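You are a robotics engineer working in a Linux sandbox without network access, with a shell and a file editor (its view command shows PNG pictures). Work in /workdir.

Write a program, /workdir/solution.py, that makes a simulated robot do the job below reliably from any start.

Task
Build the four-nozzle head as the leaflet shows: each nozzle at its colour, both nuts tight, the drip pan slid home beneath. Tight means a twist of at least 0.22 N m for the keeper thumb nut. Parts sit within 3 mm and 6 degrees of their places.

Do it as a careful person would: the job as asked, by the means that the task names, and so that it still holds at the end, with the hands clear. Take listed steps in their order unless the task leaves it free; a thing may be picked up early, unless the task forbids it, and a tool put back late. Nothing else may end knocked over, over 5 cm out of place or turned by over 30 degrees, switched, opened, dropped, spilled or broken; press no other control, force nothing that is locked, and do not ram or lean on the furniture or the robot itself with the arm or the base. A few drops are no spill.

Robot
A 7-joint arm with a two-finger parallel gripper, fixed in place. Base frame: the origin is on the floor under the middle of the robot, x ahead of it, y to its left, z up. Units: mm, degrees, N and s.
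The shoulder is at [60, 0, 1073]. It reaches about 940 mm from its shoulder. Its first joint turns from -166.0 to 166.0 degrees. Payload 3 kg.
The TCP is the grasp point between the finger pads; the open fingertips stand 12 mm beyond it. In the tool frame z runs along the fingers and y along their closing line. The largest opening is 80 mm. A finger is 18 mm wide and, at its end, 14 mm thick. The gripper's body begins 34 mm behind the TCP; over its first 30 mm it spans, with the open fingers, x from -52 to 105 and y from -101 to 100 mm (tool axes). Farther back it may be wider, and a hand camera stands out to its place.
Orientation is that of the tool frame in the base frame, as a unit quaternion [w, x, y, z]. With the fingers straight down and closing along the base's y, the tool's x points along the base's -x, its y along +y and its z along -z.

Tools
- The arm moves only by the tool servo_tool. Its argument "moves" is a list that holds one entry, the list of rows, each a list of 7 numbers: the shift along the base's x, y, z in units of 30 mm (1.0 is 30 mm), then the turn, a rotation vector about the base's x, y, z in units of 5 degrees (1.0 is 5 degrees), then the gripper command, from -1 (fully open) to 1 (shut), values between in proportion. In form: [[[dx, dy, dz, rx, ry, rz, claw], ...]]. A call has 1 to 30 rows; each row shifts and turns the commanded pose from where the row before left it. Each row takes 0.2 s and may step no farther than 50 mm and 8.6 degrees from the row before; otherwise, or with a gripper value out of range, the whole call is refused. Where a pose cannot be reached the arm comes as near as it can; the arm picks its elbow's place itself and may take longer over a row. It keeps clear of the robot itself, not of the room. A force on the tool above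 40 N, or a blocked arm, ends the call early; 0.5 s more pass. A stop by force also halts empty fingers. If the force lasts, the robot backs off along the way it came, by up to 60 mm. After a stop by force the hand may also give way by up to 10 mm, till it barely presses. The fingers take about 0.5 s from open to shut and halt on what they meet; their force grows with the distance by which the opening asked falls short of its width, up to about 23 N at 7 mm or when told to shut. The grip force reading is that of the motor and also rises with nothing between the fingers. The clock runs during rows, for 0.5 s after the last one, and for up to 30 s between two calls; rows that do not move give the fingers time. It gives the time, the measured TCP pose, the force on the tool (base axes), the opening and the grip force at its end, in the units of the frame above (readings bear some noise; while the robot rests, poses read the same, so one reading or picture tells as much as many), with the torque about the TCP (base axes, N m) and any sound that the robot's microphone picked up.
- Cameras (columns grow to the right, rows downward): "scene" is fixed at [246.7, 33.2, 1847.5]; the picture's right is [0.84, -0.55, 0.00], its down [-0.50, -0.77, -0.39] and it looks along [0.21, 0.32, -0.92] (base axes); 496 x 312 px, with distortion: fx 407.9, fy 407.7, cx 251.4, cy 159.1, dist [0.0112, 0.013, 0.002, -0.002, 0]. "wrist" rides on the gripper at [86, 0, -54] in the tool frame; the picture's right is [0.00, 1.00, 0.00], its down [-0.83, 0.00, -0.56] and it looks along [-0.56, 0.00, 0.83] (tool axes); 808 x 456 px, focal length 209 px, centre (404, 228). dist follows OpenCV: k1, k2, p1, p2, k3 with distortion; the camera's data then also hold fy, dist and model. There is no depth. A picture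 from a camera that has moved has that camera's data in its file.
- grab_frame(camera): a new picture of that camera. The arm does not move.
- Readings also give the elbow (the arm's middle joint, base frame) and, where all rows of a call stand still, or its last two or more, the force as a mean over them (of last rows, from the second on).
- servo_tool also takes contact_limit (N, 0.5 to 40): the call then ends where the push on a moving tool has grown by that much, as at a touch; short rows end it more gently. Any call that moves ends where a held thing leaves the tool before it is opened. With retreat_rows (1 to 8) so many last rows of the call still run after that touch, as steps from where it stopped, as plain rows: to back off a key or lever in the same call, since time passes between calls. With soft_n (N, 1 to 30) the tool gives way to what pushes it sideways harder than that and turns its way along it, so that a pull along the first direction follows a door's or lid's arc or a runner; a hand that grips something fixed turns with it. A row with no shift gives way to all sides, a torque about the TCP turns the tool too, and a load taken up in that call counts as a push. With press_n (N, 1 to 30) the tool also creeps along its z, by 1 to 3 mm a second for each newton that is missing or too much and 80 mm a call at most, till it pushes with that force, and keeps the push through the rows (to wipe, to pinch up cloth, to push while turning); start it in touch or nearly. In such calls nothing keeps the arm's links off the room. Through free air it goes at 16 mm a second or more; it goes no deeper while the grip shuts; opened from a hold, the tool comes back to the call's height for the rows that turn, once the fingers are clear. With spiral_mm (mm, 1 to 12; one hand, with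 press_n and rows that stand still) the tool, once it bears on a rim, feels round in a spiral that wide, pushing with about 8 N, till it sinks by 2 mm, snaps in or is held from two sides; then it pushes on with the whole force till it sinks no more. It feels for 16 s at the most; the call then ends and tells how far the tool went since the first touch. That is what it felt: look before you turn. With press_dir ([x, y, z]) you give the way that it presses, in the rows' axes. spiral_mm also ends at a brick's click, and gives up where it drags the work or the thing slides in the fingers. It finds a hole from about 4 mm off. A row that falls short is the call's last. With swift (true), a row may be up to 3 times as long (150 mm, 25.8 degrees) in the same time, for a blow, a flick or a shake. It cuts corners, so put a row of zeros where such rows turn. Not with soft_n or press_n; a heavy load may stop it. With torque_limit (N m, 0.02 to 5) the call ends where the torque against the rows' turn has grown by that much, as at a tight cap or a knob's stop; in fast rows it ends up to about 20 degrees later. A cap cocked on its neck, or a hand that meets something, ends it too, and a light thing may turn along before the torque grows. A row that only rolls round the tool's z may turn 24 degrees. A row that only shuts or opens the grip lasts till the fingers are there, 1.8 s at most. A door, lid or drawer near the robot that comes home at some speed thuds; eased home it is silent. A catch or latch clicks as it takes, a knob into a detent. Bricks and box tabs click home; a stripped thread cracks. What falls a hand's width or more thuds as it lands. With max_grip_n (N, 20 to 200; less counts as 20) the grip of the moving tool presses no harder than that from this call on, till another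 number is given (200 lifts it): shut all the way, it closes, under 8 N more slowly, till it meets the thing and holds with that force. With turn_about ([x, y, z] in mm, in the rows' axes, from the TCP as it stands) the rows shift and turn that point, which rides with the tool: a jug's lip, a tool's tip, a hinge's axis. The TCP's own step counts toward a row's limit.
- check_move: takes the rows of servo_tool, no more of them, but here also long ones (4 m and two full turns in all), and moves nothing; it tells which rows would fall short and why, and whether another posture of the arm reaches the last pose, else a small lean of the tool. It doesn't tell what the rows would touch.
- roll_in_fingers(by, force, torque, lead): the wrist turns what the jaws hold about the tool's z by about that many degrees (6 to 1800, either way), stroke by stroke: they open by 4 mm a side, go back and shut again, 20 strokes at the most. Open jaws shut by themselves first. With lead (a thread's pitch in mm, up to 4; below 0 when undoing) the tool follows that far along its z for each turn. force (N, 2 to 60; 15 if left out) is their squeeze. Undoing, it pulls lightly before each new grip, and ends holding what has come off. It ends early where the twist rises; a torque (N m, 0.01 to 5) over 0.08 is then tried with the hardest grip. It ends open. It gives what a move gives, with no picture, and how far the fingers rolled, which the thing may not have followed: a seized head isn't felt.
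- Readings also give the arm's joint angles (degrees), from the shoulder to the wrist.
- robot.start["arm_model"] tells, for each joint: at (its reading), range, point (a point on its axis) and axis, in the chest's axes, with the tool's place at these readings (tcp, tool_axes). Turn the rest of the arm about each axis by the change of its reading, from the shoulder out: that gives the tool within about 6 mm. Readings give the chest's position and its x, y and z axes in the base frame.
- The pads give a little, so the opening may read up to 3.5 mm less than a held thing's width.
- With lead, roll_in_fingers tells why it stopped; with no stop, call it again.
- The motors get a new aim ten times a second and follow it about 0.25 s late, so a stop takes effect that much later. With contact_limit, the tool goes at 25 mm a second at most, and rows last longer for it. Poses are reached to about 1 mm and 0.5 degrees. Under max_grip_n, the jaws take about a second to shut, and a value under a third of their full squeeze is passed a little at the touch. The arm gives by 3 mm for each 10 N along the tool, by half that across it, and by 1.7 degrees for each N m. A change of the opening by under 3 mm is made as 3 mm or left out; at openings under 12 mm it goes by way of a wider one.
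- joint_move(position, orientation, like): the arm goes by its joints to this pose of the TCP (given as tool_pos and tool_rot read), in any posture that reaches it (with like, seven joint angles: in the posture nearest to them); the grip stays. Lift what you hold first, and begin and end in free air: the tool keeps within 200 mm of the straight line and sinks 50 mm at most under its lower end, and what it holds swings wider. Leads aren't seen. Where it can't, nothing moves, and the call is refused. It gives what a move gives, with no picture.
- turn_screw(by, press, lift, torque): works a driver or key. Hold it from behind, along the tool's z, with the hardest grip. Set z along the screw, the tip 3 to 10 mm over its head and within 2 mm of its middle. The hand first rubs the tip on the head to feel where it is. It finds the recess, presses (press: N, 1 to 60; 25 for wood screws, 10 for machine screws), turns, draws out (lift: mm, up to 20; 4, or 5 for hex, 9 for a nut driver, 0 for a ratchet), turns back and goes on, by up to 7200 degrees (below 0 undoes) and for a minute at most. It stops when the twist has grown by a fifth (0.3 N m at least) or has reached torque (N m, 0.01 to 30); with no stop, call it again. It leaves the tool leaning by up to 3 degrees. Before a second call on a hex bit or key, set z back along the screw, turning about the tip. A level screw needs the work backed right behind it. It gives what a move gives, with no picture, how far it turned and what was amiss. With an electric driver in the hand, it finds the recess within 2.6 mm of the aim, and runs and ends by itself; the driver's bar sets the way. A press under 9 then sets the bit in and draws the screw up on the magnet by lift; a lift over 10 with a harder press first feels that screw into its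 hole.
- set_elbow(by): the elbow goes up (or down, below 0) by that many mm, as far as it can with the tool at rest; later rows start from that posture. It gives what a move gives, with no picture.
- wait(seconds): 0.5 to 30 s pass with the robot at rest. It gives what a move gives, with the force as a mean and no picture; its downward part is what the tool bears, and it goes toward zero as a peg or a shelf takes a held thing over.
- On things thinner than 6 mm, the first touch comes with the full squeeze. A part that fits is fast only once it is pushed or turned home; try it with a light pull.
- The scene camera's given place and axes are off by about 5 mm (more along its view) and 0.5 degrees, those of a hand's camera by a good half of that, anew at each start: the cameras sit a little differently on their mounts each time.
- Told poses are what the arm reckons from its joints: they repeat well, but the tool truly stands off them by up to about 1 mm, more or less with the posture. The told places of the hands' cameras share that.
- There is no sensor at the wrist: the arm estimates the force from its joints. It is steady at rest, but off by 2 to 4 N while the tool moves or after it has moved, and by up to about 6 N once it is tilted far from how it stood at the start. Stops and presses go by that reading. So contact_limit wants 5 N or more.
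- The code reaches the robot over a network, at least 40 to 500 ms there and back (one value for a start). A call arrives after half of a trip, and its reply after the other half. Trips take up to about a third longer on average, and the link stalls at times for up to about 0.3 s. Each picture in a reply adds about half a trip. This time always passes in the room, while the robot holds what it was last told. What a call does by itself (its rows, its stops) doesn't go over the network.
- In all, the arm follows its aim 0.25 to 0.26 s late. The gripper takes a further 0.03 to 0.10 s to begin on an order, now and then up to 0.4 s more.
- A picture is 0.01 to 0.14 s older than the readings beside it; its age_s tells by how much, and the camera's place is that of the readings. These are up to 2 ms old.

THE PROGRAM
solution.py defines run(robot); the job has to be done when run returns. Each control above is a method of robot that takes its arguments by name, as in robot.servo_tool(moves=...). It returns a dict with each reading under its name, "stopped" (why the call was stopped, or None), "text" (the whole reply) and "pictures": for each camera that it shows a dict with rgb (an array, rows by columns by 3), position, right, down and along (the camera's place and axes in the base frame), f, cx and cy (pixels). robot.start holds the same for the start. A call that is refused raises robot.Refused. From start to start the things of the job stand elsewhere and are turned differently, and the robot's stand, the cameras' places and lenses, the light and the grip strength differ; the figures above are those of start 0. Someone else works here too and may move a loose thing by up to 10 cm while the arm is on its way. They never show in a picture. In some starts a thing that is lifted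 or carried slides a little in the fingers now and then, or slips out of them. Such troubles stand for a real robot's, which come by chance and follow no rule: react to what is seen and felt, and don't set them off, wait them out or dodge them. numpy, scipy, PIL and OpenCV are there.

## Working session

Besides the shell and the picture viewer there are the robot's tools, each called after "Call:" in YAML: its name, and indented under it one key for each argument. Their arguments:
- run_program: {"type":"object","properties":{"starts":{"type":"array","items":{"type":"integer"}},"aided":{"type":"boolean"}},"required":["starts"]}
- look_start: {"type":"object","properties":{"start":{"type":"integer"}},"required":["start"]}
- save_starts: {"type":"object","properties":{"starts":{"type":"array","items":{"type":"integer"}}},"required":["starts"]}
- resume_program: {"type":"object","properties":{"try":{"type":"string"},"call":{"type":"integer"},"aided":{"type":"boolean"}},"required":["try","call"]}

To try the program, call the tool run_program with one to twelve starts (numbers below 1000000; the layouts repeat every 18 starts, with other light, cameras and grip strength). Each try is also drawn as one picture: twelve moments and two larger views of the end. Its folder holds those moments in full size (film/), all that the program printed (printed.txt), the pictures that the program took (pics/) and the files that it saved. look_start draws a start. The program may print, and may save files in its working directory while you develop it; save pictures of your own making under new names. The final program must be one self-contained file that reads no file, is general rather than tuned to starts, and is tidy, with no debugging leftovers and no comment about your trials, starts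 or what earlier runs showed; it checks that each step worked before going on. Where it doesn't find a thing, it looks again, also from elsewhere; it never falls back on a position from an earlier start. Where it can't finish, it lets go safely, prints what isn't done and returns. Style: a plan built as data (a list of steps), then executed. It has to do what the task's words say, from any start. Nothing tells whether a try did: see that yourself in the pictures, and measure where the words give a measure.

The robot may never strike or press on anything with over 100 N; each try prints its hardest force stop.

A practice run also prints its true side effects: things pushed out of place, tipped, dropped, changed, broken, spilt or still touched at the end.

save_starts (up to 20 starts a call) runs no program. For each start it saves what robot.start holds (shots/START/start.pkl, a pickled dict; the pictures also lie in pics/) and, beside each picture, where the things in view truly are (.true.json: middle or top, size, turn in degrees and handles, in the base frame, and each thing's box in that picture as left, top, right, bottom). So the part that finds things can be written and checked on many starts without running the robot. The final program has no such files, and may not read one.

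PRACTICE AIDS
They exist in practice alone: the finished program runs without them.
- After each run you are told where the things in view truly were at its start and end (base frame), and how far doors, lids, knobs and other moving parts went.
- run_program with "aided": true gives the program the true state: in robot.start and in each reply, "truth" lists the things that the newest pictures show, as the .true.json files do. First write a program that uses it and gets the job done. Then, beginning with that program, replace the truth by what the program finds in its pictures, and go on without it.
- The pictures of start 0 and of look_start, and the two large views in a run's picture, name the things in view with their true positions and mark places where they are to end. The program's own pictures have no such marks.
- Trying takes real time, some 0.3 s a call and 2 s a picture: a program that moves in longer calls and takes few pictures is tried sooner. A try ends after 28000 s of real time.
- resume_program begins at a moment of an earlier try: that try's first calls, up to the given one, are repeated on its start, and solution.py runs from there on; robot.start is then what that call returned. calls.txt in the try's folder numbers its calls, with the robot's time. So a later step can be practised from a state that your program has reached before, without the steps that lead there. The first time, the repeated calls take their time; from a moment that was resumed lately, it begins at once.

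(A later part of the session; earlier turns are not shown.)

Call:
run_program:
  starts: [4012,4013,4014,4015,4016,4017,4018,4019,4020,4021,4022,4026]

```text
start 4012: the program ran to its end; ended at 776 s after 322 calls; force stops 0; side effects: none; picture: runs/061_start4012/film.png
truly, at the start (base frame, mm): drip pan middle [465.0, 87.0, 751.0], turned -18.0 degrees; guide bush middle [335.0, 278.0, 752.0], turned 22.0 degrees; yellow trial nozzle middle [173.0, 662.0, 812.0], turned -43.0 degrees; guide bush middle [234.0, 310.0, 752.0], turned -84.0 degrees; red trial nozzle middle [100.0, 730.0, 812.0], turned -43.0 degrees; guide bush middle [560.0, 327.0, 752.0], turned -132.0 degrees; green trial nozzle middle [210.0, 628.0, 812.0], turned -43.0 degrees; guide bush middle [693.0, 87.0, 752.0], turned 46.0 degrees; blue trial nozzle middle [137.0, 696.0, 812.0], turned -43.0 degrees; keeper bar middle [-8.0, 667.0, 745.0], turned 137.0 degrees; orange spacer middle [636.0, 137.0, 748.0], turned -44.0 degrees; orange spacer middle [452.0, 490.0, 748.0], turned 33.0 degrees; keeper thumb nut middle [504.0, 260.0, 752.0], turned 40.0 degrees; keeper thumb nut middle [607.0, 259.0, 752.0], turned 125.0 degrees; nozzle caddy middle [155.0, 679.0, 780.0], turned -43.0 degrees
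truly, at the end (base frame, mm): drip pan middle [349.0, 419.0, 761.0], turned -45.0 degrees; guide bush middle [340.0, 453.0, 848.0], turned 34.0 degrees; yellow trial nozzle middle [297.0, 495.0, 852.0], turned -63.0 degrees; guide bush middle [297.0, 495.0, 848.0], turned -100.0 degrees; red trial nozzle middle [340.0, 454.0, 852.0], turned -70.0 degrees; guide bush middle [382.0, 411.0, 848.0], turned -120.0 degrees; green trial nozzle middle [381.0, 411.0, 852.0], turned -74.0 degrees; guide bush middle [424.0, 368.0, 848.0], turned 83.0 degrees; blue trial nozzle middle [423.0, 368.0, 852.0], turned -82.0 degrees; keeper bar middle [360.0, 432.0, 870.0], turned 135.0 degrees; orange spacer middle [257.0, 534.0, 858.0], turned -48.0 degrees; keeper thumb nut middle [258.0, 534.0, 887.0], turned 0.0 degrees; keeper thumb nut middle [463.0, 329.0, 887.0], turned 125.0 degrees
Done: slide the drip pan home
Done: seat guide bush 1
Done: seat guide bush 2
Done: seat guide bush 3
Done: seat guide bush 4
Done: make room around the frame
Done: put the green nozzle in at its mark
Done: put the yellow nozzle in at its mark
Done: put the blue nozzle in at its mark
Done: put the red nozzle in at its mark
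Done: put spacer 1 on its stud
Done: put spacer 2 on its stud
Done: lay the keeper bar over the nozzles
Done: screw thumb nut 1 tight
Trouble: the thumb nut is not where it was
Done: screw thumb nut 2 tight

start 4013: the program ran to its end; ended at 797 s after 340 calls; force stops 0; side effects: none; picture: runs/061_start4013/film.png
truly, at the start (base frame, mm): drip pan middle [496.0, 198.0, 751.0], turned 142.0 degrees; guide bush middle [622.0, 467.0, 752.0], turned -53.0 degrees; yellow trial nozzle middle [195.0, 685.0, 812.0], turned -63.0 degrees; guide bush middle [290.0, 424.0, 752.0], turned 36.0 degrees; red trial nozzle middle [149.0, 774.0, 812.0], turned -63.0 degrees; guide bush middle [633.0, 353.0, 752.0], turned -61.0 degrees; green trial nozzle middle [217.0, 641.0, 812.0], turned -63.0 degrees; guide bush middle [558.0, 324.0, 752.0], turned -10.0 degrees; blue trial nozzle middle [172.0, 730.0, 812.0], turned -63.0 degrees; keeper bar middle [121.0, 559.0, 745.0], turned -40.0 degrees; orange spacer middle [734.0, 156.0, 748.0], turned 39.0 degrees; orange spacer middle [647.0, 87.0, 748.0], turned 38.0 degrees; keeper thumb nut middle [781.0, 451.0, 752.0], turned -17.0 degrees; keeper thumb nut middle [763.0, 325.0, 752.0], turned -143.0 degrees
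truly, at the end (base frame, mm): drip pan middle [419.0, 490.0, 761.0], turned -45.0 degrees; guide bush middle [411.0, 524.0, 848.0], turned -60.0 degrees; yellow trial nozzle middle [369.0, 566.0, 852.0], turned -82.0 degrees; guide bush middle [368.0, 566.0, 848.0], turned 24.0 degrees; red trial nozzle middle [411.0, 524.0, 852.0], turned -86.0 degrees; guide bush middle [494.0, 439.0, 848.0], turned -32.0 degrees; green trial nozzle middle [453.0, 482.0, 852.0], turned -94.0 degrees; guide bush middle [452.0, 482.0, 848.0], turned -44.0 degrees; blue trial nozzle middle [493.0, 439.0, 852.0], turned -102.0 degrees; keeper bar middle [433.0, 502.0, 870.0], turned -45.0 degrees; orange spacer middle [329.0, 604.0, 858.0], turned 131.0 degrees; orange spacer middle [533.0, 400.0, 858.0], turned 15.0 degrees; keeper thumb nut middle [534.0, 400.0, 887.0], turned 46.0 degrees; keeper thumb nut middle [329.0, 605.0, 887.0], turned -146.0 degrees
Done: slide the drip pan home
Done: seat guide bush 1
Done: seat guide bush 2
Done: seat guide bush 3
Done: seat guide bush 4
Done: make room around the frame
Done: put the green nozzle in at its mark
Done: put the yellow nozzle in at its mark
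Done: put the blue nozzle in at its mark
Done: put the red nozzle in at its mark
Done: put spacer 1 on its stud
Done: put spacer 2 on its stud
Done: lay the keeper bar over the nozzles
Done: screw thumb nut 1 tight
Done: screw thumb nut 2 tight

start 4014: the program ran to its end; ended at 856 s after 325 calls; force stops 0; side effects: none; picture: runs/061_start4014/film.png
truly, at the start (base frame, mm): drip pan middle [602.0, 200.0, 751.0], turned 40.0 degrees; guide bush middle [658.0, 88.0, 752.0], turned -140.0 degrees; yellow trial nozzle middle [305.0, 759.0, 812.0], turned -65.0 degrees; guide bush middle [366.0, 363.0, 752.0], turned 90.0 degrees; red trial nozzle middle [263.0, 850.0, 812.0], turned -65.0 degrees; guide bush middle [429.0, 262.0, 752.0], turned -101.0 degrees; green trial nozzle middle [325.0, 714.0, 812.0], turned -65.0 degrees; guide bush middle [575.0, 457.0, 752.0], turned -26.0 degrees; blue trial nozzle middle [284.0, 805.0, 812.0], turned -65.0 degrees; keeper bar middle [169.0, 498.0, 745.0], turned -60.0 degrees; orange spacer middle [747.0, 300.0, 748.0], turned -65.0 degrees; orange spacer middle [810.0, 128.0, 748.0], turned -104.0 degrees; keeper thumb nut middle [798.0, 268.0, 752.0], turned -14.0 degrees; keeper thumb nut middle [849.0, 164.0, 752.0], turned -136.0 degrees
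truly, at the end (base frame, mm): drip pan middle [454.0, 455.0, 761.0], turned -45.0 degrees; guide bush middle [530.0, 404.0, 848.0], turned -93.0 degrees; yellow trial nozzle middle [404.0, 530.0, 852.0], turned -81.0 degrees; guide bush middle [488.0, 446.0, 848.0], turned 85.0 degrees; red trial nozzle middle [445.0, 489.0, 852.0], turned -97.0 degrees; guide bush middle [404.0, 530.0, 848.0], turned -93.0 degrees; green trial nozzle middle [488.0, 446.0, 852.0], turned -90.0 degrees; guide bush middle [445.0, 489.0, 848.0], turned 154.0 degrees; blue trial nozzle middle [530.0, 404.0, 852.0], turned -94.0 degrees; keeper bar middle [466.0, 467.0, 870.0], turned -45.0 degrees; orange spacer middle [365.0, 570.0, 858.0], turned 17.0 degrees; orange spacer middle [569.0, 365.0, 858.0], turned -129.0 degrees; keeper thumb nut middle [364.0, 569.0, 887.0], turned -13.0 degrees; keeper thumb nut middle [569.0, 364.0, 887.0], turned -104.0 degrees
Done: slide the drip pan home
Done: seat guide bush 1
Done: seat guide bush 2
Done: seat guide bush 3
Done: seat guide bush 4
Done: make room around the frame
Done: put the green nozzle in at its mark
Done: put the yellow nozzle in at its mark
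Done: put the blue nozzle in at its mark
Done: put the red nozzle in at its mark
Done: put spacer 1 on its stud
Done: put spacer 2 on its stud
Done: lay the keeper bar over the nozzles
Done: screw thumb nut 1 tight
Done: screw thumb nut 2 tight

start 4015: the program ran to its end; ended at 866 s after 312 calls; force stops 0; side effects: none; picture: runs/061_start4015/film.png
truly, at the start (base frame, mm): drip pan middle [398.0, -227.0, 751.0], turned -73.0 degrees; guide bush middle [762.0, -224.0, 752.0], turned 75.0 degrees; yellow trial nozzle middle [608.0, 368.0, 812.0], turned -111.0 degrees; guide bush middle [625.0, -344.0, 752.0], turned -15.0 degrees; red trial nozzle middle [644.0, 461.0, 812.0], turned -111.0 degrees; guide bush middle [683.0, -55.0, 752.0], turned -130.0 degrees; green trial nozzle middle [590.0, 321.0, 812.0], turned -111.0 degrees; guide bush middle [553.0, -249.0, 752.0], turned 24.0 degrees; blue trial nozzle middle [626.0, 415.0, 812.0], turned -111.0 degrees; keeper bar middle [405.0, 236.0, 745.0], turned -93.0 degrees; orange spacer middle [424.0, 35.0, 748.0], turned -170.0 degrees; orange spacer middle [419.0, -44.0, 748.0], turned 89.0 degrees; keeper thumb nut middle [726.0, -152.0, 752.0], turned -164.0 degrees; keeper thumb nut middle [599.0, -406.0, 752.0], turned 170.0 degrees
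truly, at the end (base frame, mm): drip pan middle [543.0, 101.0, 761.0], turned -90.0 degrees; guide bush middle [560.0, 70.0, 848.0], turned 92.0 degrees; yellow trial nozzle middle [561.0, 189.0, 852.0], turned -148.0 degrees; guide bush middle [560.0, 11.0, 848.0], turned 15.0 degrees; red trial nozzle middle [560.0, 130.0, 852.0], turned -135.0 degrees; guide bush middle [561.0, 190.0, 848.0], turned -165.0 degrees; green trial nozzle middle [560.0, 71.0, 852.0], turned -142.0 degrees; guide bush middle [560.0, 130.0, 848.0], turned 66.0 degrees; blue trial nozzle middle [559.0, 11.0, 852.0], turned -150.0 degrees; keeper bar middle [561.0, 100.0, 870.0], turned -90.0 degrees; keeper thumb nut middle [560.0, 245.0, 887.0], turned -146.0 degrees; keeper thumb nut middle [560.0, -45.0, 887.0], turned -100.0 degrees
Done: slide the drip pan home
Done: seat guide bush 1
Done: seat guide bush 2
Done: seat guide bush 3
Done: seat guide bush 4
Done: make room around the frame
Done: put the green nozzle in at its mark
Done: put the yellow nozzle in at its mark
Done: put the blue nozzle in at its mark
Done: put the red nozzle in at its mark
Done: put spacer 1 on its stud
Done: put spacer 2 on its stud
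Trouble: the part slipped out of the fingers
Done: lay the keeper bar over the nozzles
Done: screw thumb nut 1 tight
Done: screw thumb nut 2 tight

start 4016: the program ran to its end; ended at 758 s after 314 calls; force stops 0; side effects: none; picture: runs/061_start4016/film.png
truly, at the start (base frame, mm): drip pan middle [477.0, 85.0, 751.0], turned -38.0 degrees; guide bush middle [507.0, 445.0, 752.0], turned -62.0 degrees; yellow trial nozzle middle [133.0, 567.0, 812.0], turned -48.0 degrees; guide bush middle [736.0, 381.0, 752.0], turned 117.0 degrees; red trial nozzle middle [67.0, 642.0, 812.0], turned -48.0 degrees; guide bush middle [696.0, -34.0, 752.0], turned 56.0 degrees; green trial nozzle middle [166.0, 530.0, 812.0], turned -48.0 degrees; guide bush middle [847.0, 131.0, 752.0], turned -153.0 degrees; blue trial nozzle middle [100.0, 604.0, 812.0], turned -48.0 degrees; keeper bar middle [110.0, 733.0, 745.0], turned 134.0 degrees; orange spacer middle [626.0, 191.0, 748.0], turned 66.0 degrees; orange spacer middle [576.0, 235.0, 748.0], turned 154.0 degrees; keeper thumb nut middle [604.0, 124.0, 752.0], turned -35.0 degrees; keeper thumb nut middle [761.0, 290.0, 752.0], turned 137.0 degrees
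truly, at the end (base frame, mm): drip pan middle [383.0, 385.0, 761.0], turned -45.0 degrees; guide bush middle [332.0, 460.0, 848.0], turned 148.0 degrees; yellow trial nozzle middle [333.0, 460.0, 852.0], turned -73.0 degrees; guide bush middle [374.0, 417.0, 848.0], turned 171.0 degrees; red trial nozzle middle [374.0, 418.0, 852.0], turned -89.0 degrees; guide bush middle [459.0, 333.0, 848.0], turned 104.0 degrees; green trial nozzle middle [416.0, 375.0, 852.0], turned -80.0 degrees; guide bush middle [416.0, 375.0, 848.0], turned -117.0 degrees; blue trial nozzle middle [458.0, 333.0, 852.0], turned -90.0 degrees; keeper bar middle [396.0, 396.0, 870.0], turned 135.0 degrees; keeper thumb nut middle [293.0, 499.0, 887.0], turned -31.0 degrees; keeper thumb nut middle [498.0, 294.0, 887.0], turned 142.0 degrees
Done: slide the drip pan home
Done: seat guide bush 1
Done: seat guide bush 2
Done: seat guide bush 3
Done: seat guide bush 4
Done: make room around the frame
Done: put the green nozzle in at its mark
Done: put the yellow nozzle in at its mark
Done: put the blue nozzle in at its mark
Done: put the red nozzle in at its mark
Done: put spacer 1 on its stud
Done: put spacer 2 on its stud
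Done: lay the keeper bar over the nozzles
Done: screw thumb nut 1 tight
Done: screw thumb nut 2 tight

start 4017: the program ran to its end; ended at 789 s after 301 calls; force stops 0; side effects: none; picture: runs/061_start4017/film.png
truly, at the start (base frame, mm): drip pan middle [570.0, 24.0, 751.0], turned -36.0 degrees; guide bush middle [338.0, 181.0, 752.0], turned -102.0 degrees; yellow trial nozzle middle [178.0, 584.0, 812.0], turned -41.0 degrees; guide bush middle [348.0, 264.0, 752.0], turned -54.0 degrees; red trial nozzle middle [103.0, 650.0, 812.0], turned -41.0 degrees; guide bush middle [472.0, 193.0, 752.0], turned -32.0 degrees; green trial nozzle middle [216.0, 551.0, 812.0], turned -41.0 degrees; guide bush middle [573.0, 240.0, 752.0], turned 53.0 degrees; blue trial nozzle middle [141.0, 617.0, 812.0], turned -41.0 degrees; keeper bar middle [163.0, 398.0, 745.0], turned 115.0 degrees; orange spacer middle [469.0, 500.0, 748.0], turned -103.0 degrees; orange spacer middle [292.0, 225.0, 748.0], turned 58.0 degrees; keeper thumb nut middle [651.0, 295.0, 752.0], turned -66.0 degrees; keeper thumb nut middle [664.0, 96.0, 752.0], turned -157.0 degrees; nozzle caddy middle [159.0, 600.0, 780.0], turned -41.0 degrees
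truly, at the end (base frame, mm): drip pan middle [384.0, 384.0, 761.0], turned -45.0 degrees; guide bush middle [375.0, 417.0, 848.0], turned -90.0 degrees; yellow trial nozzle middle [333.0, 460.0, 852.0], turned -60.0 degrees; guide bush middle [333.0, 460.0, 848.0], turned -52.0 degrees; red trial nozzle middle [375.0, 417.0, 852.0], turned -83.0 degrees; guide bush middle [417.0, 375.0, 848.0], turned -27.0 degrees; green trial nozzle middle [417.0, 375.0, 852.0], turned -71.0 degrees; guide bush middle [459.0, 332.0, 848.0], turned -28.0 degrees; blue trial nozzle middle [458.0, 332.0, 852.0], turned -79.0 degrees; keeper bar middle [396.0, 397.0, 870.0], turned 135.0 degrees; orange spacer middle [294.0, 498.0, 858.0], turned -95.0 degrees; keeper thumb nut middle [293.0, 499.0, 887.0], turned -74.0 degrees; keeper thumb nut middle [499.0, 293.0, 887.0], turned -148.0 degrees
Done: slide the drip pan home
Done: seat guide bush 1
Done: seat guide bush 2
Done: seat guide bush 3
Done: seat guide bush 4
Done: make room around the frame
Done: put the green nozzle in at its mark
Done: put the yellow nozzle in at its mark
Done: put the blue nozzle in at its mark
Done: put the red nozzle in at its mark
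Done: put spacer 1 on its stud
Done: put spacer 2 on its stud
Done: lay the keeper bar over the nozzles
Done: screw thumb nut 1 tight
Done: screw thumb nut 2 tight

start 4018: the program ran to its end; ended at 855 s after 294 calls; force stops 0; side effects: none; picture: runs/061_start4018/film.png
truly, at the start (base frame, mm): drip pan middle [340.0, -283.0, 751.0], turned -89.0 degrees; guide bush middle [359.0, 31.0, 752.0], turned 57.0 degrees; yellow trial nozzle middle [491.0, 391.0, 812.0], turned -84.0 degrees; guide bush middle [348.0, -80.0, 752.0], turned -102.0 degrees; red trial nozzle middle [480.0, 490.0, 812.0], turned -84.0 degrees; guide bush middle [610.0, -243.0, 752.0], turned 55.0 degrees; green trial nozzle middle [496.0, 341.0, 812.0], turned -84.0 degrees; guide bush middle [571.0, -181.0, 752.0], turned -160.0 degrees; blue trial nozzle middle [486.0, 441.0, 812.0], turned -84.0 degrees; keeper bar middle [365.0, 337.0, 745.0], turned 78.0 degrees; orange spacer middle [375.0, -132.0, 748.0], turned 87.0 degrees; orange spacer middle [627.0, 94.0, 748.0], turned 77.0 degrees; keeper thumb nut middle [538.0, -300.0, 752.0], turned -67.0 degrees; keeper thumb nut middle [569.0, -434.0, 752.0], turned -168.0 degrees
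truly, at the end (base frame, mm): drip pan middle [493.0, 49.0, 761.0], turned -90.0 degrees; guide bush middle [509.0, 140.0, 848.0], turned 46.0 degrees; yellow trial nozzle middle [509.0, 139.0, 852.0], turned -129.0 degrees; guide bush middle [510.0, 80.0, 848.0], turned -85.0 degrees; red trial nozzle middle [511.0, 79.0, 852.0], turned -133.0 degrees; guide bush middle [509.0, -39.0, 848.0], turned 76.0 degrees; green trial nozzle middle [511.0, 20.0, 852.0], turned -122.0 degrees; guide bush middle [511.0, 20.0, 848.0], turned -139.0 degrees; blue trial nozzle middle [509.0, -39.0, 852.0], turned -133.0 degrees; keeper bar middle [509.0, 51.0, 870.0], turned 90.0 degrees; keeper thumb nut middle [510.0, 195.0, 887.0], turned -64.0 degrees; keeper thumb nut middle [510.0, -95.0, 887.0], turned -156.0 degrees; leaflet middle [810.0, -62.0, 873.0], turned -102.0 degrees
Done: slide the drip pan home
Done: seat guide bush 1
Done: seat guide bush 2
Done: seat guide bush 3
Done: seat guide bush 4
Done: make room around the frame
Done: put the green nozzle in at its mark
Done: put the yellow nozzle in at its mark
Done: put the blue nozzle in at its mark
Done: put the red nozzle in at its mark
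Done: put spacer 1 on its stud
Done: put spacer 2 on its stud
Done: lay the keeper bar over the nozzles
Done: screw thumb nut 1 tight
Done: screw thumb nut 2 tight

start 4019: the program ran to its end; ended at 850 s after 353 calls; force stops 0; side effects: none; picture: runs/061_start4019/film.png
truly, at the start (base frame, mm): drip pan middle [587.0, 123.0, 751.0], turned 44.0 degrees; guide bush middle [655.0, 418.0, 752.0], turned -173.0 degrees; yellow trial nozzle middle [252.0, 666.0, 812.0], turned -51.0 degrees; guide bush middle [726.0, 84.0, 752.0], turned -64.0 degrees; red trial nozzle middle [190.0, 744.0, 812.0], turned -51.0 degrees; guide bush middle [769.0, 337.0, 752.0], turned -37.0 degrees; green trial nozzle middle [284.0, 627.0, 812.0], turned -51.0 degrees; guide bush middle [581.0, -41.0, 752.0], turned -44.0 degrees; blue trial nozzle middle [221.0, 705.0, 812.0], turned -51.0 degrees; keeper bar middle [157.0, 445.0, 745.0], turned 125.0 degrees; orange spacer middle [432.0, 515.0, 748.0], turned 73.0 degrees; orange spacer middle [582.0, 329.0, 748.0], turned 31.0 degrees; keeper thumb nut middle [814.0, 109.0, 752.0], turned 124.0 degrees; keeper thumb nut middle [628.0, 39.0, 752.0], turned -131.0 degrees; nozzle caddy middle [237.0, 685.0, 780.0], turned -51.0 degrees; leaflet middle [509.0, 653.0, 873.0], turned -47.0 degrees
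truly, at the end (base frame, mm): drip pan middle [384.0, 384.0, 761.0], turned -45.0 degrees; guide bush middle [333.0, 460.0, 848.0], turned 150.0 degrees; yellow trial nozzle middle [333.0, 460.0, 852.0], turned -65.0 degrees; guide bush middle [460.0, 333.0, 848.0], turned 123.0 degrees; red trial nozzle middle [375.0, 417.0, 852.0], turned -87.0 degrees; guide bush middle [375.0, 417.0, 848.0], turned -16.0 degrees; green trial nozzle middle [417.0, 375.0, 852.0], turned -76.0 degrees; guide bush middle [417.0, 375.0, 848.0], turned 6.0 degrees; blue trial nozzle middle [459.0, 334.0, 852.0], turned -84.0 degrees; keeper bar middle [397.0, 396.0, 870.0], turned 135.0 degrees; orange spacer middle [293.0, 498.0, 858.0], turned 79.0 degrees; keeper thumb nut middle [499.0, 293.0, 887.0], turned 134.0 degrees; keeper thumb nut middle [293.0, 499.0, 887.0], turned -109.0 degrees
Done: slide the drip pan home
Done: seat guide bush 1
Done: seat guide bush 2
Trouble: the part slipped out of the fingers
Done: seat guide bush 3
Done: seat guide bush 4
Done: make room around the frame
Done: put the green nozzle in at its mark
Done: put the yellow nozzle in at its mark
Done: put the blue nozzle in at its mark
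Done: put the red nozzle in at its mark
Done: put spacer 1 on its stud
Done: put spacer 2 on its stud
Done: lay the keeper bar over the nozzles
Done: screw thumb nut 1 tight
Done: screw thumb nut 2 tight

start 4020: the program ran to its end; ended at 997 s after 486 calls; force stops 0; side effects: none; picture: runs/061_start4020/film.png
truly, at the start (base frame, mm): drip pan middle [682.0, 88.0, 751.0], turned 140.0 degrees; guide bush middle [441.0, 283.0, 752.0], turned 9.0 degrees; yellow trial nozzle middle [221.0, 657.0, 812.0], turned -68.0 degrees; guide bush middle [822.0, 150.0, 752.0], turned 109.0 degrees; red trial nozzle middle [184.0, 750.0, 812.0], turned -68.0 degrees; guide bush middle [661.0, 408.0, 752.0], turned 150.0 degrees; green trial nozzle middle [240.0, 611.0, 812.0], turned -68.0 degrees; guide bush middle [731.0, 256.0, 752.0], turned -174.0 degrees; blue trial nozzle middle [203.0, 704.0, 812.0], turned -68.0 degrees; keeper bar middle [194.0, 484.0, 745.0], turned -56.0 degrees; orange spacer middle [423.0, 624.0, 748.0], turned -66.0 degrees; orange spacer middle [510.0, 218.0, 748.0], turned 70.0 degrees; keeper thumb nut middle [840.0, 351.0, 752.0], turned 178.0 degrees; keeper thumb nut middle [889.0, 254.0, 752.0], turned -125.0 degrees
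truly, at the end (base frame, mm): drip pan middle [455.0, 454.0, 761.0], turned -45.0 degrees; guide bush middle [403.0, 530.0, 848.0], turned 17.0 degrees; yellow trial nozzle middle [404.0, 531.0, 852.0], turned -85.0 degrees; guide bush middle [529.0, 403.0, 848.0], turned 119.0 degrees; red trial nozzle middle [446.0, 489.0, 852.0], turned -104.0 degrees; guide bush middle [446.0, 488.0, 848.0], turned 131.0 degrees; green trial nozzle middle [488.0, 446.0, 852.0], turned -97.0 degrees; guide bush middle [488.0, 446.0, 848.0], turned -150.0 degrees; blue trial nozzle middle [529.0, 403.0, 852.0], turned -104.0 degrees; keeper bar middle [467.0, 467.0, 870.0], turned -45.0 degrees; orange spacer middle [364.0, 570.0, 858.0], turned 84.0 degrees; orange spacer middle [569.0, 364.0, 858.0], turned 39.0 degrees; keeper thumb nut middle [364.0, 569.0, 887.0], turned 179.0 degrees; keeper thumb nut middle [569.0, 364.0, 887.0], turned -72.0 degrees
Done: slide the drip pan home
Done: seat guide bush 1
Done: seat guide bush 2
Done: seat guide bush 3
Trouble: the part slipped out of the fingers
Trouble: the part slipped out of the fingers
Done: seat guide bush 4
Done: make room around the frame
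Done: put the green nozzle in at its mark
Done: put the yellow nozzle in at its mark
Done: put the blue nozzle in at its mark
Done: put the red nozzle in at its mark
Done: put spacer 1 on its stud
Done: put spacer 2 on its stud
Done: lay the keeper bar over the nozzles
Done: screw thumb nut 1 tight
Done: screw thumb nut 2 tight

start 4021: the program ran to its end; ended at 859 s after 347 calls; force stops 0; side effects: none; picture: runs/061_start4021/film.png
truly, at the start (base frame, mm): drip pan middle [504.0, -310.0, 751.0], turned -81.0 degrees; guide bush middle [795.0, -368.0, 752.0], turned 149.0 degrees; yellow trial nozzle middle [541.0, 304.0, 812.0], turned -111.0 degrees; guide bush middle [480.0, 98.0, 752.0], turned -18.0 degrees; red trial nozzle middle [576.0, 397.0, 812.0], turned -111.0 degrees; guide bush middle [678.0, -248.0, 752.0], turned 157.0 degrees; green trial nozzle middle [523.0, 257.0, 812.0], turned -111.0 degrees; guide bush middle [779.0, -52.0, 752.0], turned 80.0 degrees; blue trial nozzle middle [558.0, 351.0, 812.0], turned -111.0 degrees; keeper bar middle [749.0, 541.0, 745.0], turned 177.0 degrees; orange spacer middle [525.0, -34.0, 748.0], turned 46.0 degrees; orange spacer middle [531.0, 61.0, 748.0], turned -126.0 degrees; keeper thumb nut middle [807.0, -281.0, 752.0], turned 6.0 degrees; keeper thumb nut middle [696.0, -387.0, 752.0], turned 16.0 degrees; nozzle caddy middle [549.0, 327.0, 780.0], turned -111.0 degrees
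truly, at the end (base frame, mm): drip pan middle [643.0, 51.0, 761.0], turned -90.0 degrees; guide bush middle [660.0, -40.0, 848.0], turned 174.0 degrees; yellow trial nozzle middle [661.0, 139.0, 852.0], turned -136.0 degrees; guide bush middle [660.0, 140.0, 848.0], turned -35.0 degrees; red trial nozzle middle [661.0, 80.0, 852.0], turned -149.0 degrees; guide bush middle [660.0, 20.0, 848.0], turned 179.0 degrees; green trial nozzle middle [661.0, 20.0, 852.0], turned -140.0 degrees; guide bush middle [661.0, 80.0, 848.0], turned -70.0 degrees; blue trial nozzle middle [660.0, -39.0, 852.0], turned -147.0 degrees; keeper bar middle [661.0, 50.0, 870.0], turned -90.0 degrees; orange spacer middle [660.0, 195.0, 858.0], turned 109.0 degrees; orange spacer middle [660.0, -95.0, 858.0], turned 166.0 degrees; keeper thumb nut middle [660.0, -95.0, 887.0], turned 9.0 degrees; keeper thumb nut middle [660.0, 195.0, 887.0], turned 28.0 degrees
Done: slide the drip pan home
Done: seat guide bush 1
Done: seat guide bush 2
Done: seat guide bush 3
Done: seat guide bush 4
Done: make room around the frame
Done: put the green nozzle in at its mark
Done: put the yellow nozzle in at its mark
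Done: put the blue nozzle in at its mark
Done: put the red nozzle in at its mark
Done: put spacer 1 on its stud
Done: put spacer 2 on its stud
Done: lay the keeper bar over the nozzles
Done: screw thumb nut 1 tight
Done: screw thumb nut 2 tight

start 4022: the program ran to its end; ended at 832 s after 343 calls; force stops 0; side effects: none; picture: runs/061_start4022/film.png
truly, at the start (base frame, mm): drip pan middle [530.0, -50.0, 751.0], turned -93.0 degrees; guide bush middle [803.0, -54.0, 752.0], turned 7.0 degrees; yellow trial nozzle middle [614.0, 325.0, 812.0], turned -126.0 degrees; guide bush middle [650.0, -152.0, 752.0], turned 109.0 degrees; red trial nozzle middle [672.0, 406.0, 812.0], turned -126.0 degrees; guide bush middle [826.0, 31.0, 752.0], turned 124.0 degrees; green trial nozzle middle [584.0, 284.0, 812.0], turned -126.0 degrees; guide bush middle [580.0, -338.0, 752.0], turned 114.0 degrees; blue trial nozzle middle [643.0, 365.0, 812.0], turned -126.0 degrees; keeper bar middle [483.0, 313.0, 745.0], turned -86.0 degrees; orange spacer middle [576.0, -230.0, 748.0], turned -76.0 degrees; orange spacer middle [813.0, 194.0, 748.0], turned 154.0 degrees; keeper thumb nut middle [759.0, -152.0, 752.0], turned -62.0 degrees; keeper thumb nut middle [820.0, -301.0, 752.0], turned -138.0 degrees; nozzle caddy middle [628.0, 345.0, 780.0], turned -126.0 degrees
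truly, at the end (base frame, mm): drip pan middle [693.0, 100.0, 761.0], turned -90.0 degrees; yellow trial nozzle middle [709.0, 189.0, 852.0], turned -141.0 degrees; guide bush middle [710.0, 69.0, 848.0], turned 93.0 degrees; red trial nozzle middle [710.0, 129.0, 852.0], turned -144.0 degrees; guide bush middle [710.0, 189.0, 848.0], turned -30.0 degrees; green trial nozzle middle [710.0, 69.0, 852.0], turned -154.0 degrees; guide bush middle [710.0, 10.0, 848.0], turned 143.0 degrees; blue trial nozzle middle [709.0, 11.0, 852.0], turned -161.0 degrees; keeper bar middle [711.0, 99.0, 870.0], turned -90.0 degrees; orange spacer middle [710.0, -45.0, 858.0], turned -111.0 degrees; orange spacer middle [710.0, 244.0, 858.0], turned 49.0 degrees; keeper thumb nut middle [710.0, 245.0, 887.0], turned -68.0 degrees; keeper thumb nut middle [710.0, -45.0, 887.0], turned -138.0 degrees
Done: slide the drip pan home
Done: seat guide bush 1
Done: seat guide bush 2
Done: seat guide bush 3
Done: seat guide bush 4
Done: make room around the frame
Done: put the green nozzle in at its mark
Done: put the yellow nozzle in at its mark
Done: put the blue nozzle in at its mark
Done: put the red nozzle in at its mark
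Done: put spacer 1 on its stud
Done: put spacer 2 on its stud
Done: lay the keeper bar over the nozzles
Done: screw thumb nut 1 tight
Done: screw thumb nut 2 tight

start 4026: the program ran to its end; ended at 831 s after 335 calls; force stops 0; side effects: none; picture: runs/061_start4026/film.png
truly, at the start (base frame, mm): drip pan middle [554.0, 25.0, 751.0], turned 131.0 degrees; guide bush middle [682.0, 217.0, 752.0], turned 122.0 degrees; yellow trial nozzle middle [221.0, 609.0, 812.0], turned -58.0 degrees; guide bush middle [406.0, 193.0, 752.0], turned -107.0 degrees; red trial nozzle middle [168.0, 694.0, 812.0], turned -58.0 degrees; guide bush middle [604.0, 303.0, 752.0], turned -132.0 degrees; green trial nozzle middle [247.0, 567.0, 812.0], turned -58.0 degrees; guide bush middle [533.0, 233.0, 752.0], turned 80.0 degrees; blue trial nozzle middle [194.0, 652.0, 812.0], turned -58.0 degrees; keeper bar middle [105.0, 457.0, 745.0], turned 115.0 degrees; orange spacer middle [447.0, 512.0, 748.0], turned 43.0 degrees; orange spacer middle [261.0, 269.0, 748.0], turned -27.0 degrees; keeper thumb nut middle [569.0, 159.0, 752.0], turned -139.0 degrees; keeper thumb nut middle [722.0, 30.0, 752.0], turned 7.0 degrees; nozzle caddy middle [207.0, 630.0, 780.0], turned -58.0 degrees
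truly, at the end (base frame, mm): drip pan middle [384.0, 384.0, 761.0], turned -45.0 degrees; guide bush middle [459.0, 333.0, 848.0], turned 147.0 degrees; yellow trial nozzle middle [334.0, 460.0, 852.0], turned -81.0 degrees; guide bush middle [333.0, 460.0, 848.0], turned -90.0 degrees; red trial nozzle middle [375.0, 418.0, 852.0], turned -94.0 degrees; guide bush middle [417.0, 375.0, 848.0], turned -131.0 degrees; green trial nozzle middle [417.0, 375.0, 852.0], turned -85.0 degrees; guide bush middle [375.0, 417.0, 848.0], turned 39.0 degrees; blue trial nozzle middle [458.0, 332.0, 852.0], turned -92.0 degrees; keeper bar middle [397.0, 396.0, 870.0], turned 135.0 degrees; orange spacer middle [293.0, 498.0, 858.0], turned 26.0 degrees; keeper thumb nut middle [293.0, 499.0, 887.0], turned -130.0 degrees; keeper thumb nut middle [498.0, 294.0, 887.0], turned 32.0 degrees; leaflet middle [633.0, 516.0, 873.0], turned -45.0 degrees
Done: slide the drip pan home
Done: seat guide bush 1
Done: seat guide bush 2
Done: seat guide bush 3
Done: seat guide bush 4
Done: make room around the frame
Done: put the green nozzle in at its mark
Done: put the yellow nozzle in at its mark
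Done: put the blue nozzle in at its mark
Done: put the red nozzle in at its mark
Done: put spacer 1 on its stud
Done: put spacer 2 on its stud
Done: lay the keeper bar over the nozzles
Done: screw thumb nut 1 tight
Done: screw thumb nut 2 tight
```

```bash
cd /workdir && cmp solution.py tmp/final_v3.py && echo same && wc -l solution.py && ls runs | tail -15 && ls runs/061_start4022
```

```text
same
1930 solution.py
058_start4008
059_start4008
060_start4008
061_start4012
061_start4013
061_start4014
061_start4015
061_start4016
061_start4017
061_start4018
061_start4019
061_start4020
061_start4021
061_start4022
061_start4026
calls.txt
film
film.png
pics
printed.txt
solution.py
```

View /workdir/runs/061_start4022/film.png

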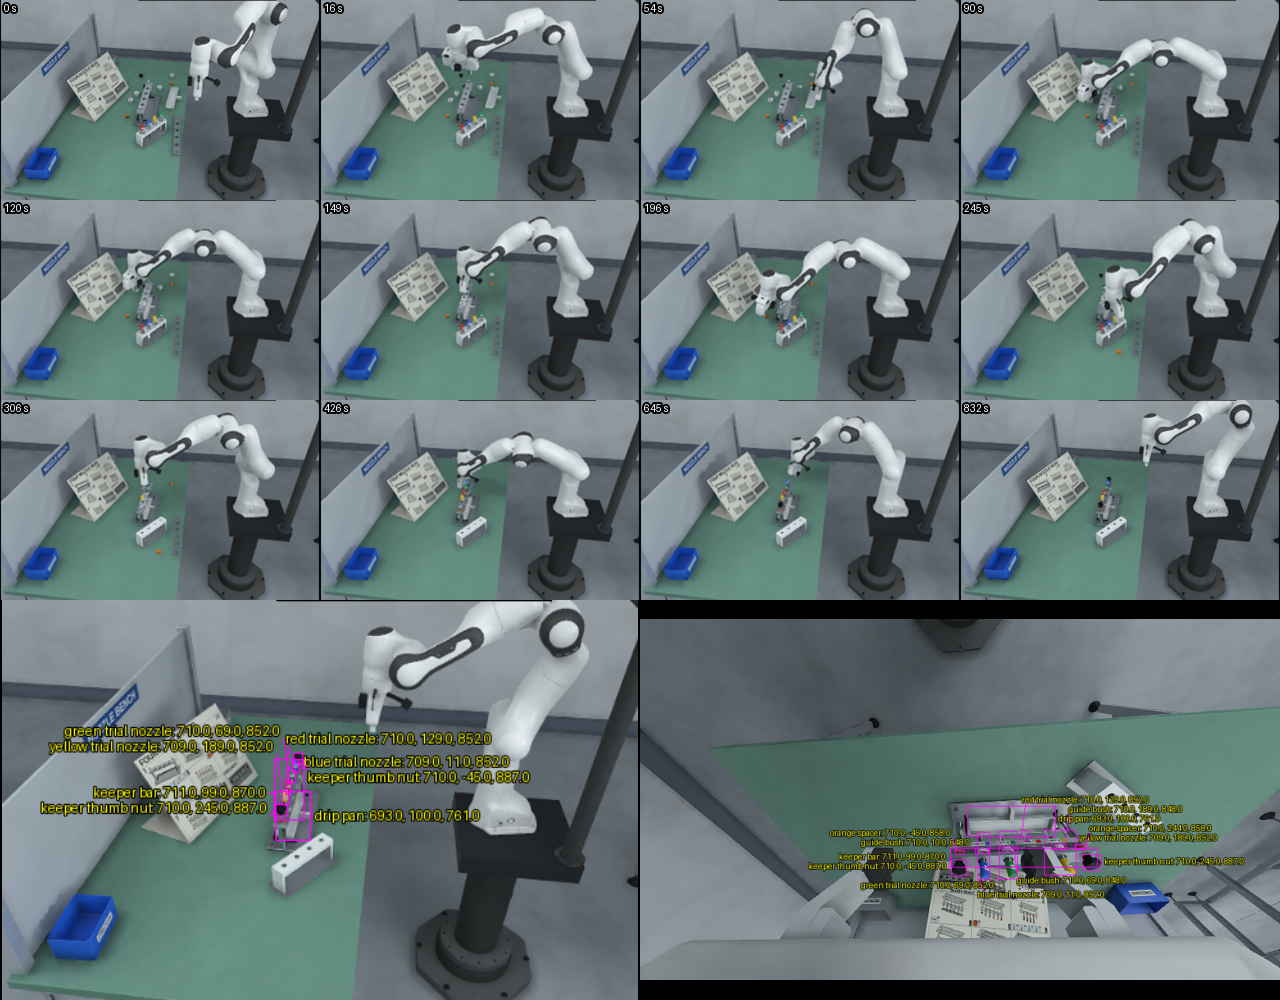

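```bash
cd /workdir && for d in runs/061_start*; do cmp -s $d/solution.py solution.py && s=same || s=DIFFERENT; echo "== $d ($s)"; cat $d/printed.txt | cut -c1-160 | tail -8; done
```

```text
== runs/061_start4012 (same)
Done: put the blue nozzle in at its mark
Done: put the red nozzle in at its mark
Done: put spacer 1 on its stud
Done: put spacer 2 on its stud
Done: lay the keeper bar over the nozzles
Done: screw thumb nut 1 tight
Trouble: the thumb nut is not where it was
Done: screw thumb nut 2 tight
== runs/061_start4013 (same)
Done: put the yellow nozzle in at its mark
Done: put the blue nozzle in at its mark
Done: put the red nozzle in at its mark
Done: put spacer 1 on its stud
Done: put spacer 2 on its stud
Done: lay the keeper bar over the nozzles
Done: screw thumb nut 1 tight
Done: screw thumb nut 2 tight
== runs/061_start4014 (same)
Done: put the yellow nozzle in at its mark
Done: put the blue nozzle in at its mark
Done: put the red nozzle in at its mark
Done: put spacer 1 on its stud
Done: put spacer 2 on its stud
Done: lay the keeper bar over the nozzles
Done: screw thumb nut 1 tight
Done: screw thumb nut 2 tight
== runs/061_start4015 (same)
Done: put the blue nozzle in at its mark
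Done: put the red nozzle in at its mark
Done: put spacer 1 on its stud
Done: put spacer 2 on its stud
Trouble: the part slipped out of the fingers
Done: lay the keeper bar over the nozzles
Done: screw thumb nut 1 tight
Done: screw thumb nut 2 tight
== runs/061_start4016 (same)
Done: put the yellow nozzle in at its mark
Done: put the blue nozzle in at its mark
Done: put the red nozzle in at its mark
Done: put spacer 1 on its stud
Done: put spacer 2 on its stud
Done: lay the keeper bar over the nozzles
Done: screw thumb nut 1 tight
Done: screw thumb nut 2 tight
== runs/061_start4017 (same)
Done: put the yellow nozzle in at its mark
Done: put the blue nozzle in at its mark
Done: put the red nozzle in at its mark
Done: put spacer 1 on its stud
Done: put spacer 2 on its stud
Done: lay the keeper bar over the nozzles
Done: screw thumb nut 1 tight
Done: screw thumb nut 2 tight
== runs/061_start4018 (same)
Done: put the yellow nozzle in at its mark
Done: put the blue nozzle in at its mark
Done: put the red nozzle in at its mark
Done: put spacer 1 on its stud
Done: put spacer 2 on its stud
Done: lay the keeper bar over the nozzles
Done: screw thumb nut 1 tight
Done: screw thumb nut 2 tight
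== runs/061_start4019 (same)
Done: put the yellow nozzle in at its mark
Done: put the blue nozzle in at its mark
Done: put the red nozzle in at its mark
Done: put spacer 1 on its stud
Done: put spacer 2 on its stud
Done: lay the keeper bar over the nozzles
Done: screw thumb nut 1 tight
Done: screw thumb nut 2 tight
== runs/061_start4020 (same)
Done: put the yellow nozzle in at its mark
Done: put the blue nozzle in at its mark
Done: put the red nozzle in at its mark
Done: put spacer 1 on its stud
Done: put spacer 2 on its stud
Done: lay the keeper bar over the nozzles
Done: screw thumb nut 1 tight
Done: screw thumb nut 2 tight
== runs/061_start4021 (same)
Done: put the yellow nozzle in at its mark
Done: put the blue nozzle in at its mark
Done: put the red nozzle in at its mark
Done: put spacer 1 on its stud
Done: put spacer 2 on its stud
Done: lay the keeper bar over the nozzles
Done: screw thumb nut 1 tight
Done: screw thumb nut 2 tight
== runs/061_start4022 (same)
Done: put the yellow nozzle in at its mark
Done: put the blue nozzle in at its mark
Done: put the red nozzle in at its mark
Done: put spacer 1 on its stud
Done: put spacer 2 on its stud
Done: lay the keeper bar over the nozzles
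Done: screw thumb nut 1 tight
Done: screw thumb nut 2 tight
== runs/061_start4026 (same)
Done: put the yellow nozzle in at its mark
Done: put the blue nozzle in at its mark
Done: put the red nozzle in at its mark
Done: put spacer 1 on its stud
Done: put spacer 2 on its stud
Done: lay the keeper bar over the nozzles
Done: screw thumb nut 1 tight
Done: screw thumb nut 2 tight
```

```bash
cd /workdir && grep -n -i "0\.35\|TIGHT\|torque" solution.py | head -30; grep -n "open(\|truth\|pickle\|np.load\|imread" solution.py | head
```

```text
395:        caps = {"red": (a < -0.45) & (b < 0.35) & (b > -0.45), "yellow": (a > -0.3) & (a < 0.08) & (b > 0.5),
399:                "black": black & (np.abs(a) < 0.45) & (b < 0.35) & (b > -0.55),
587:            for image, kernel, weight in ((body, distance < -2, 0.65), (mat, abs(distance - 12) < 7, 0.35)):
1221:        """Some stance and slack with which the fingers get round a part as it lies, however tightly; or None.
1307:        """Whether the hand and what it holds can follow the path; the ends may be tighter."""
1653:        """Lifts the hand, and what it holds, out of a tight place."""
1691:THREAD_PITCH, TIGHT = 1.25, 0.35
1846:        """Rolls a nut down its stud till it is tight."""
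1856:            if stopped := arm.call("roll_in_fingers", by=720, force=15, torque=TIGHT, lead=THREAD_PITCH):
1861:        if "torque asked for" not in (stopped or ""):
1862:            raise Trouble("the thumb nut is not tight yet")
1908:        *(Step(f"screw thumb nut {i} tight", Builder.screw_on, NUT, pose((x, 0, 135)), 10)
```

```bash
cd /workdir && grep -H -v "^Done:" runs/061_start*/printed.txt | cut -c1-200; for d in runs/061_start*; do echo -n "$(basename $d): $(grep -c '^Done:' $d/printed.txt)  "; done
```

```text
runs/061_start4012/printed.txt:Trouble: the thumb nut is not where it was
runs/061_start4015/printed.txt:Trouble: the part slipped out of the fingers
runs/061_start4019/printed.txt:Trouble: the part slipped out of the fingers
runs/061_start4020/printed.txt:Trouble: the part slipped out of the fingers
runs/061_start4020/printed.txt:Trouble: the part slipped out of the fingers
061_start4012: 15  061_start4013: 15  061_start4014: 15  061_start4015: 15  061_start4016: 15  061_start4017: 15  061_start4018: 15  061_start4019: 15  061_start4020: 15  061_start4021: 15  061_start4022: 15  061_start4026: 15  
```

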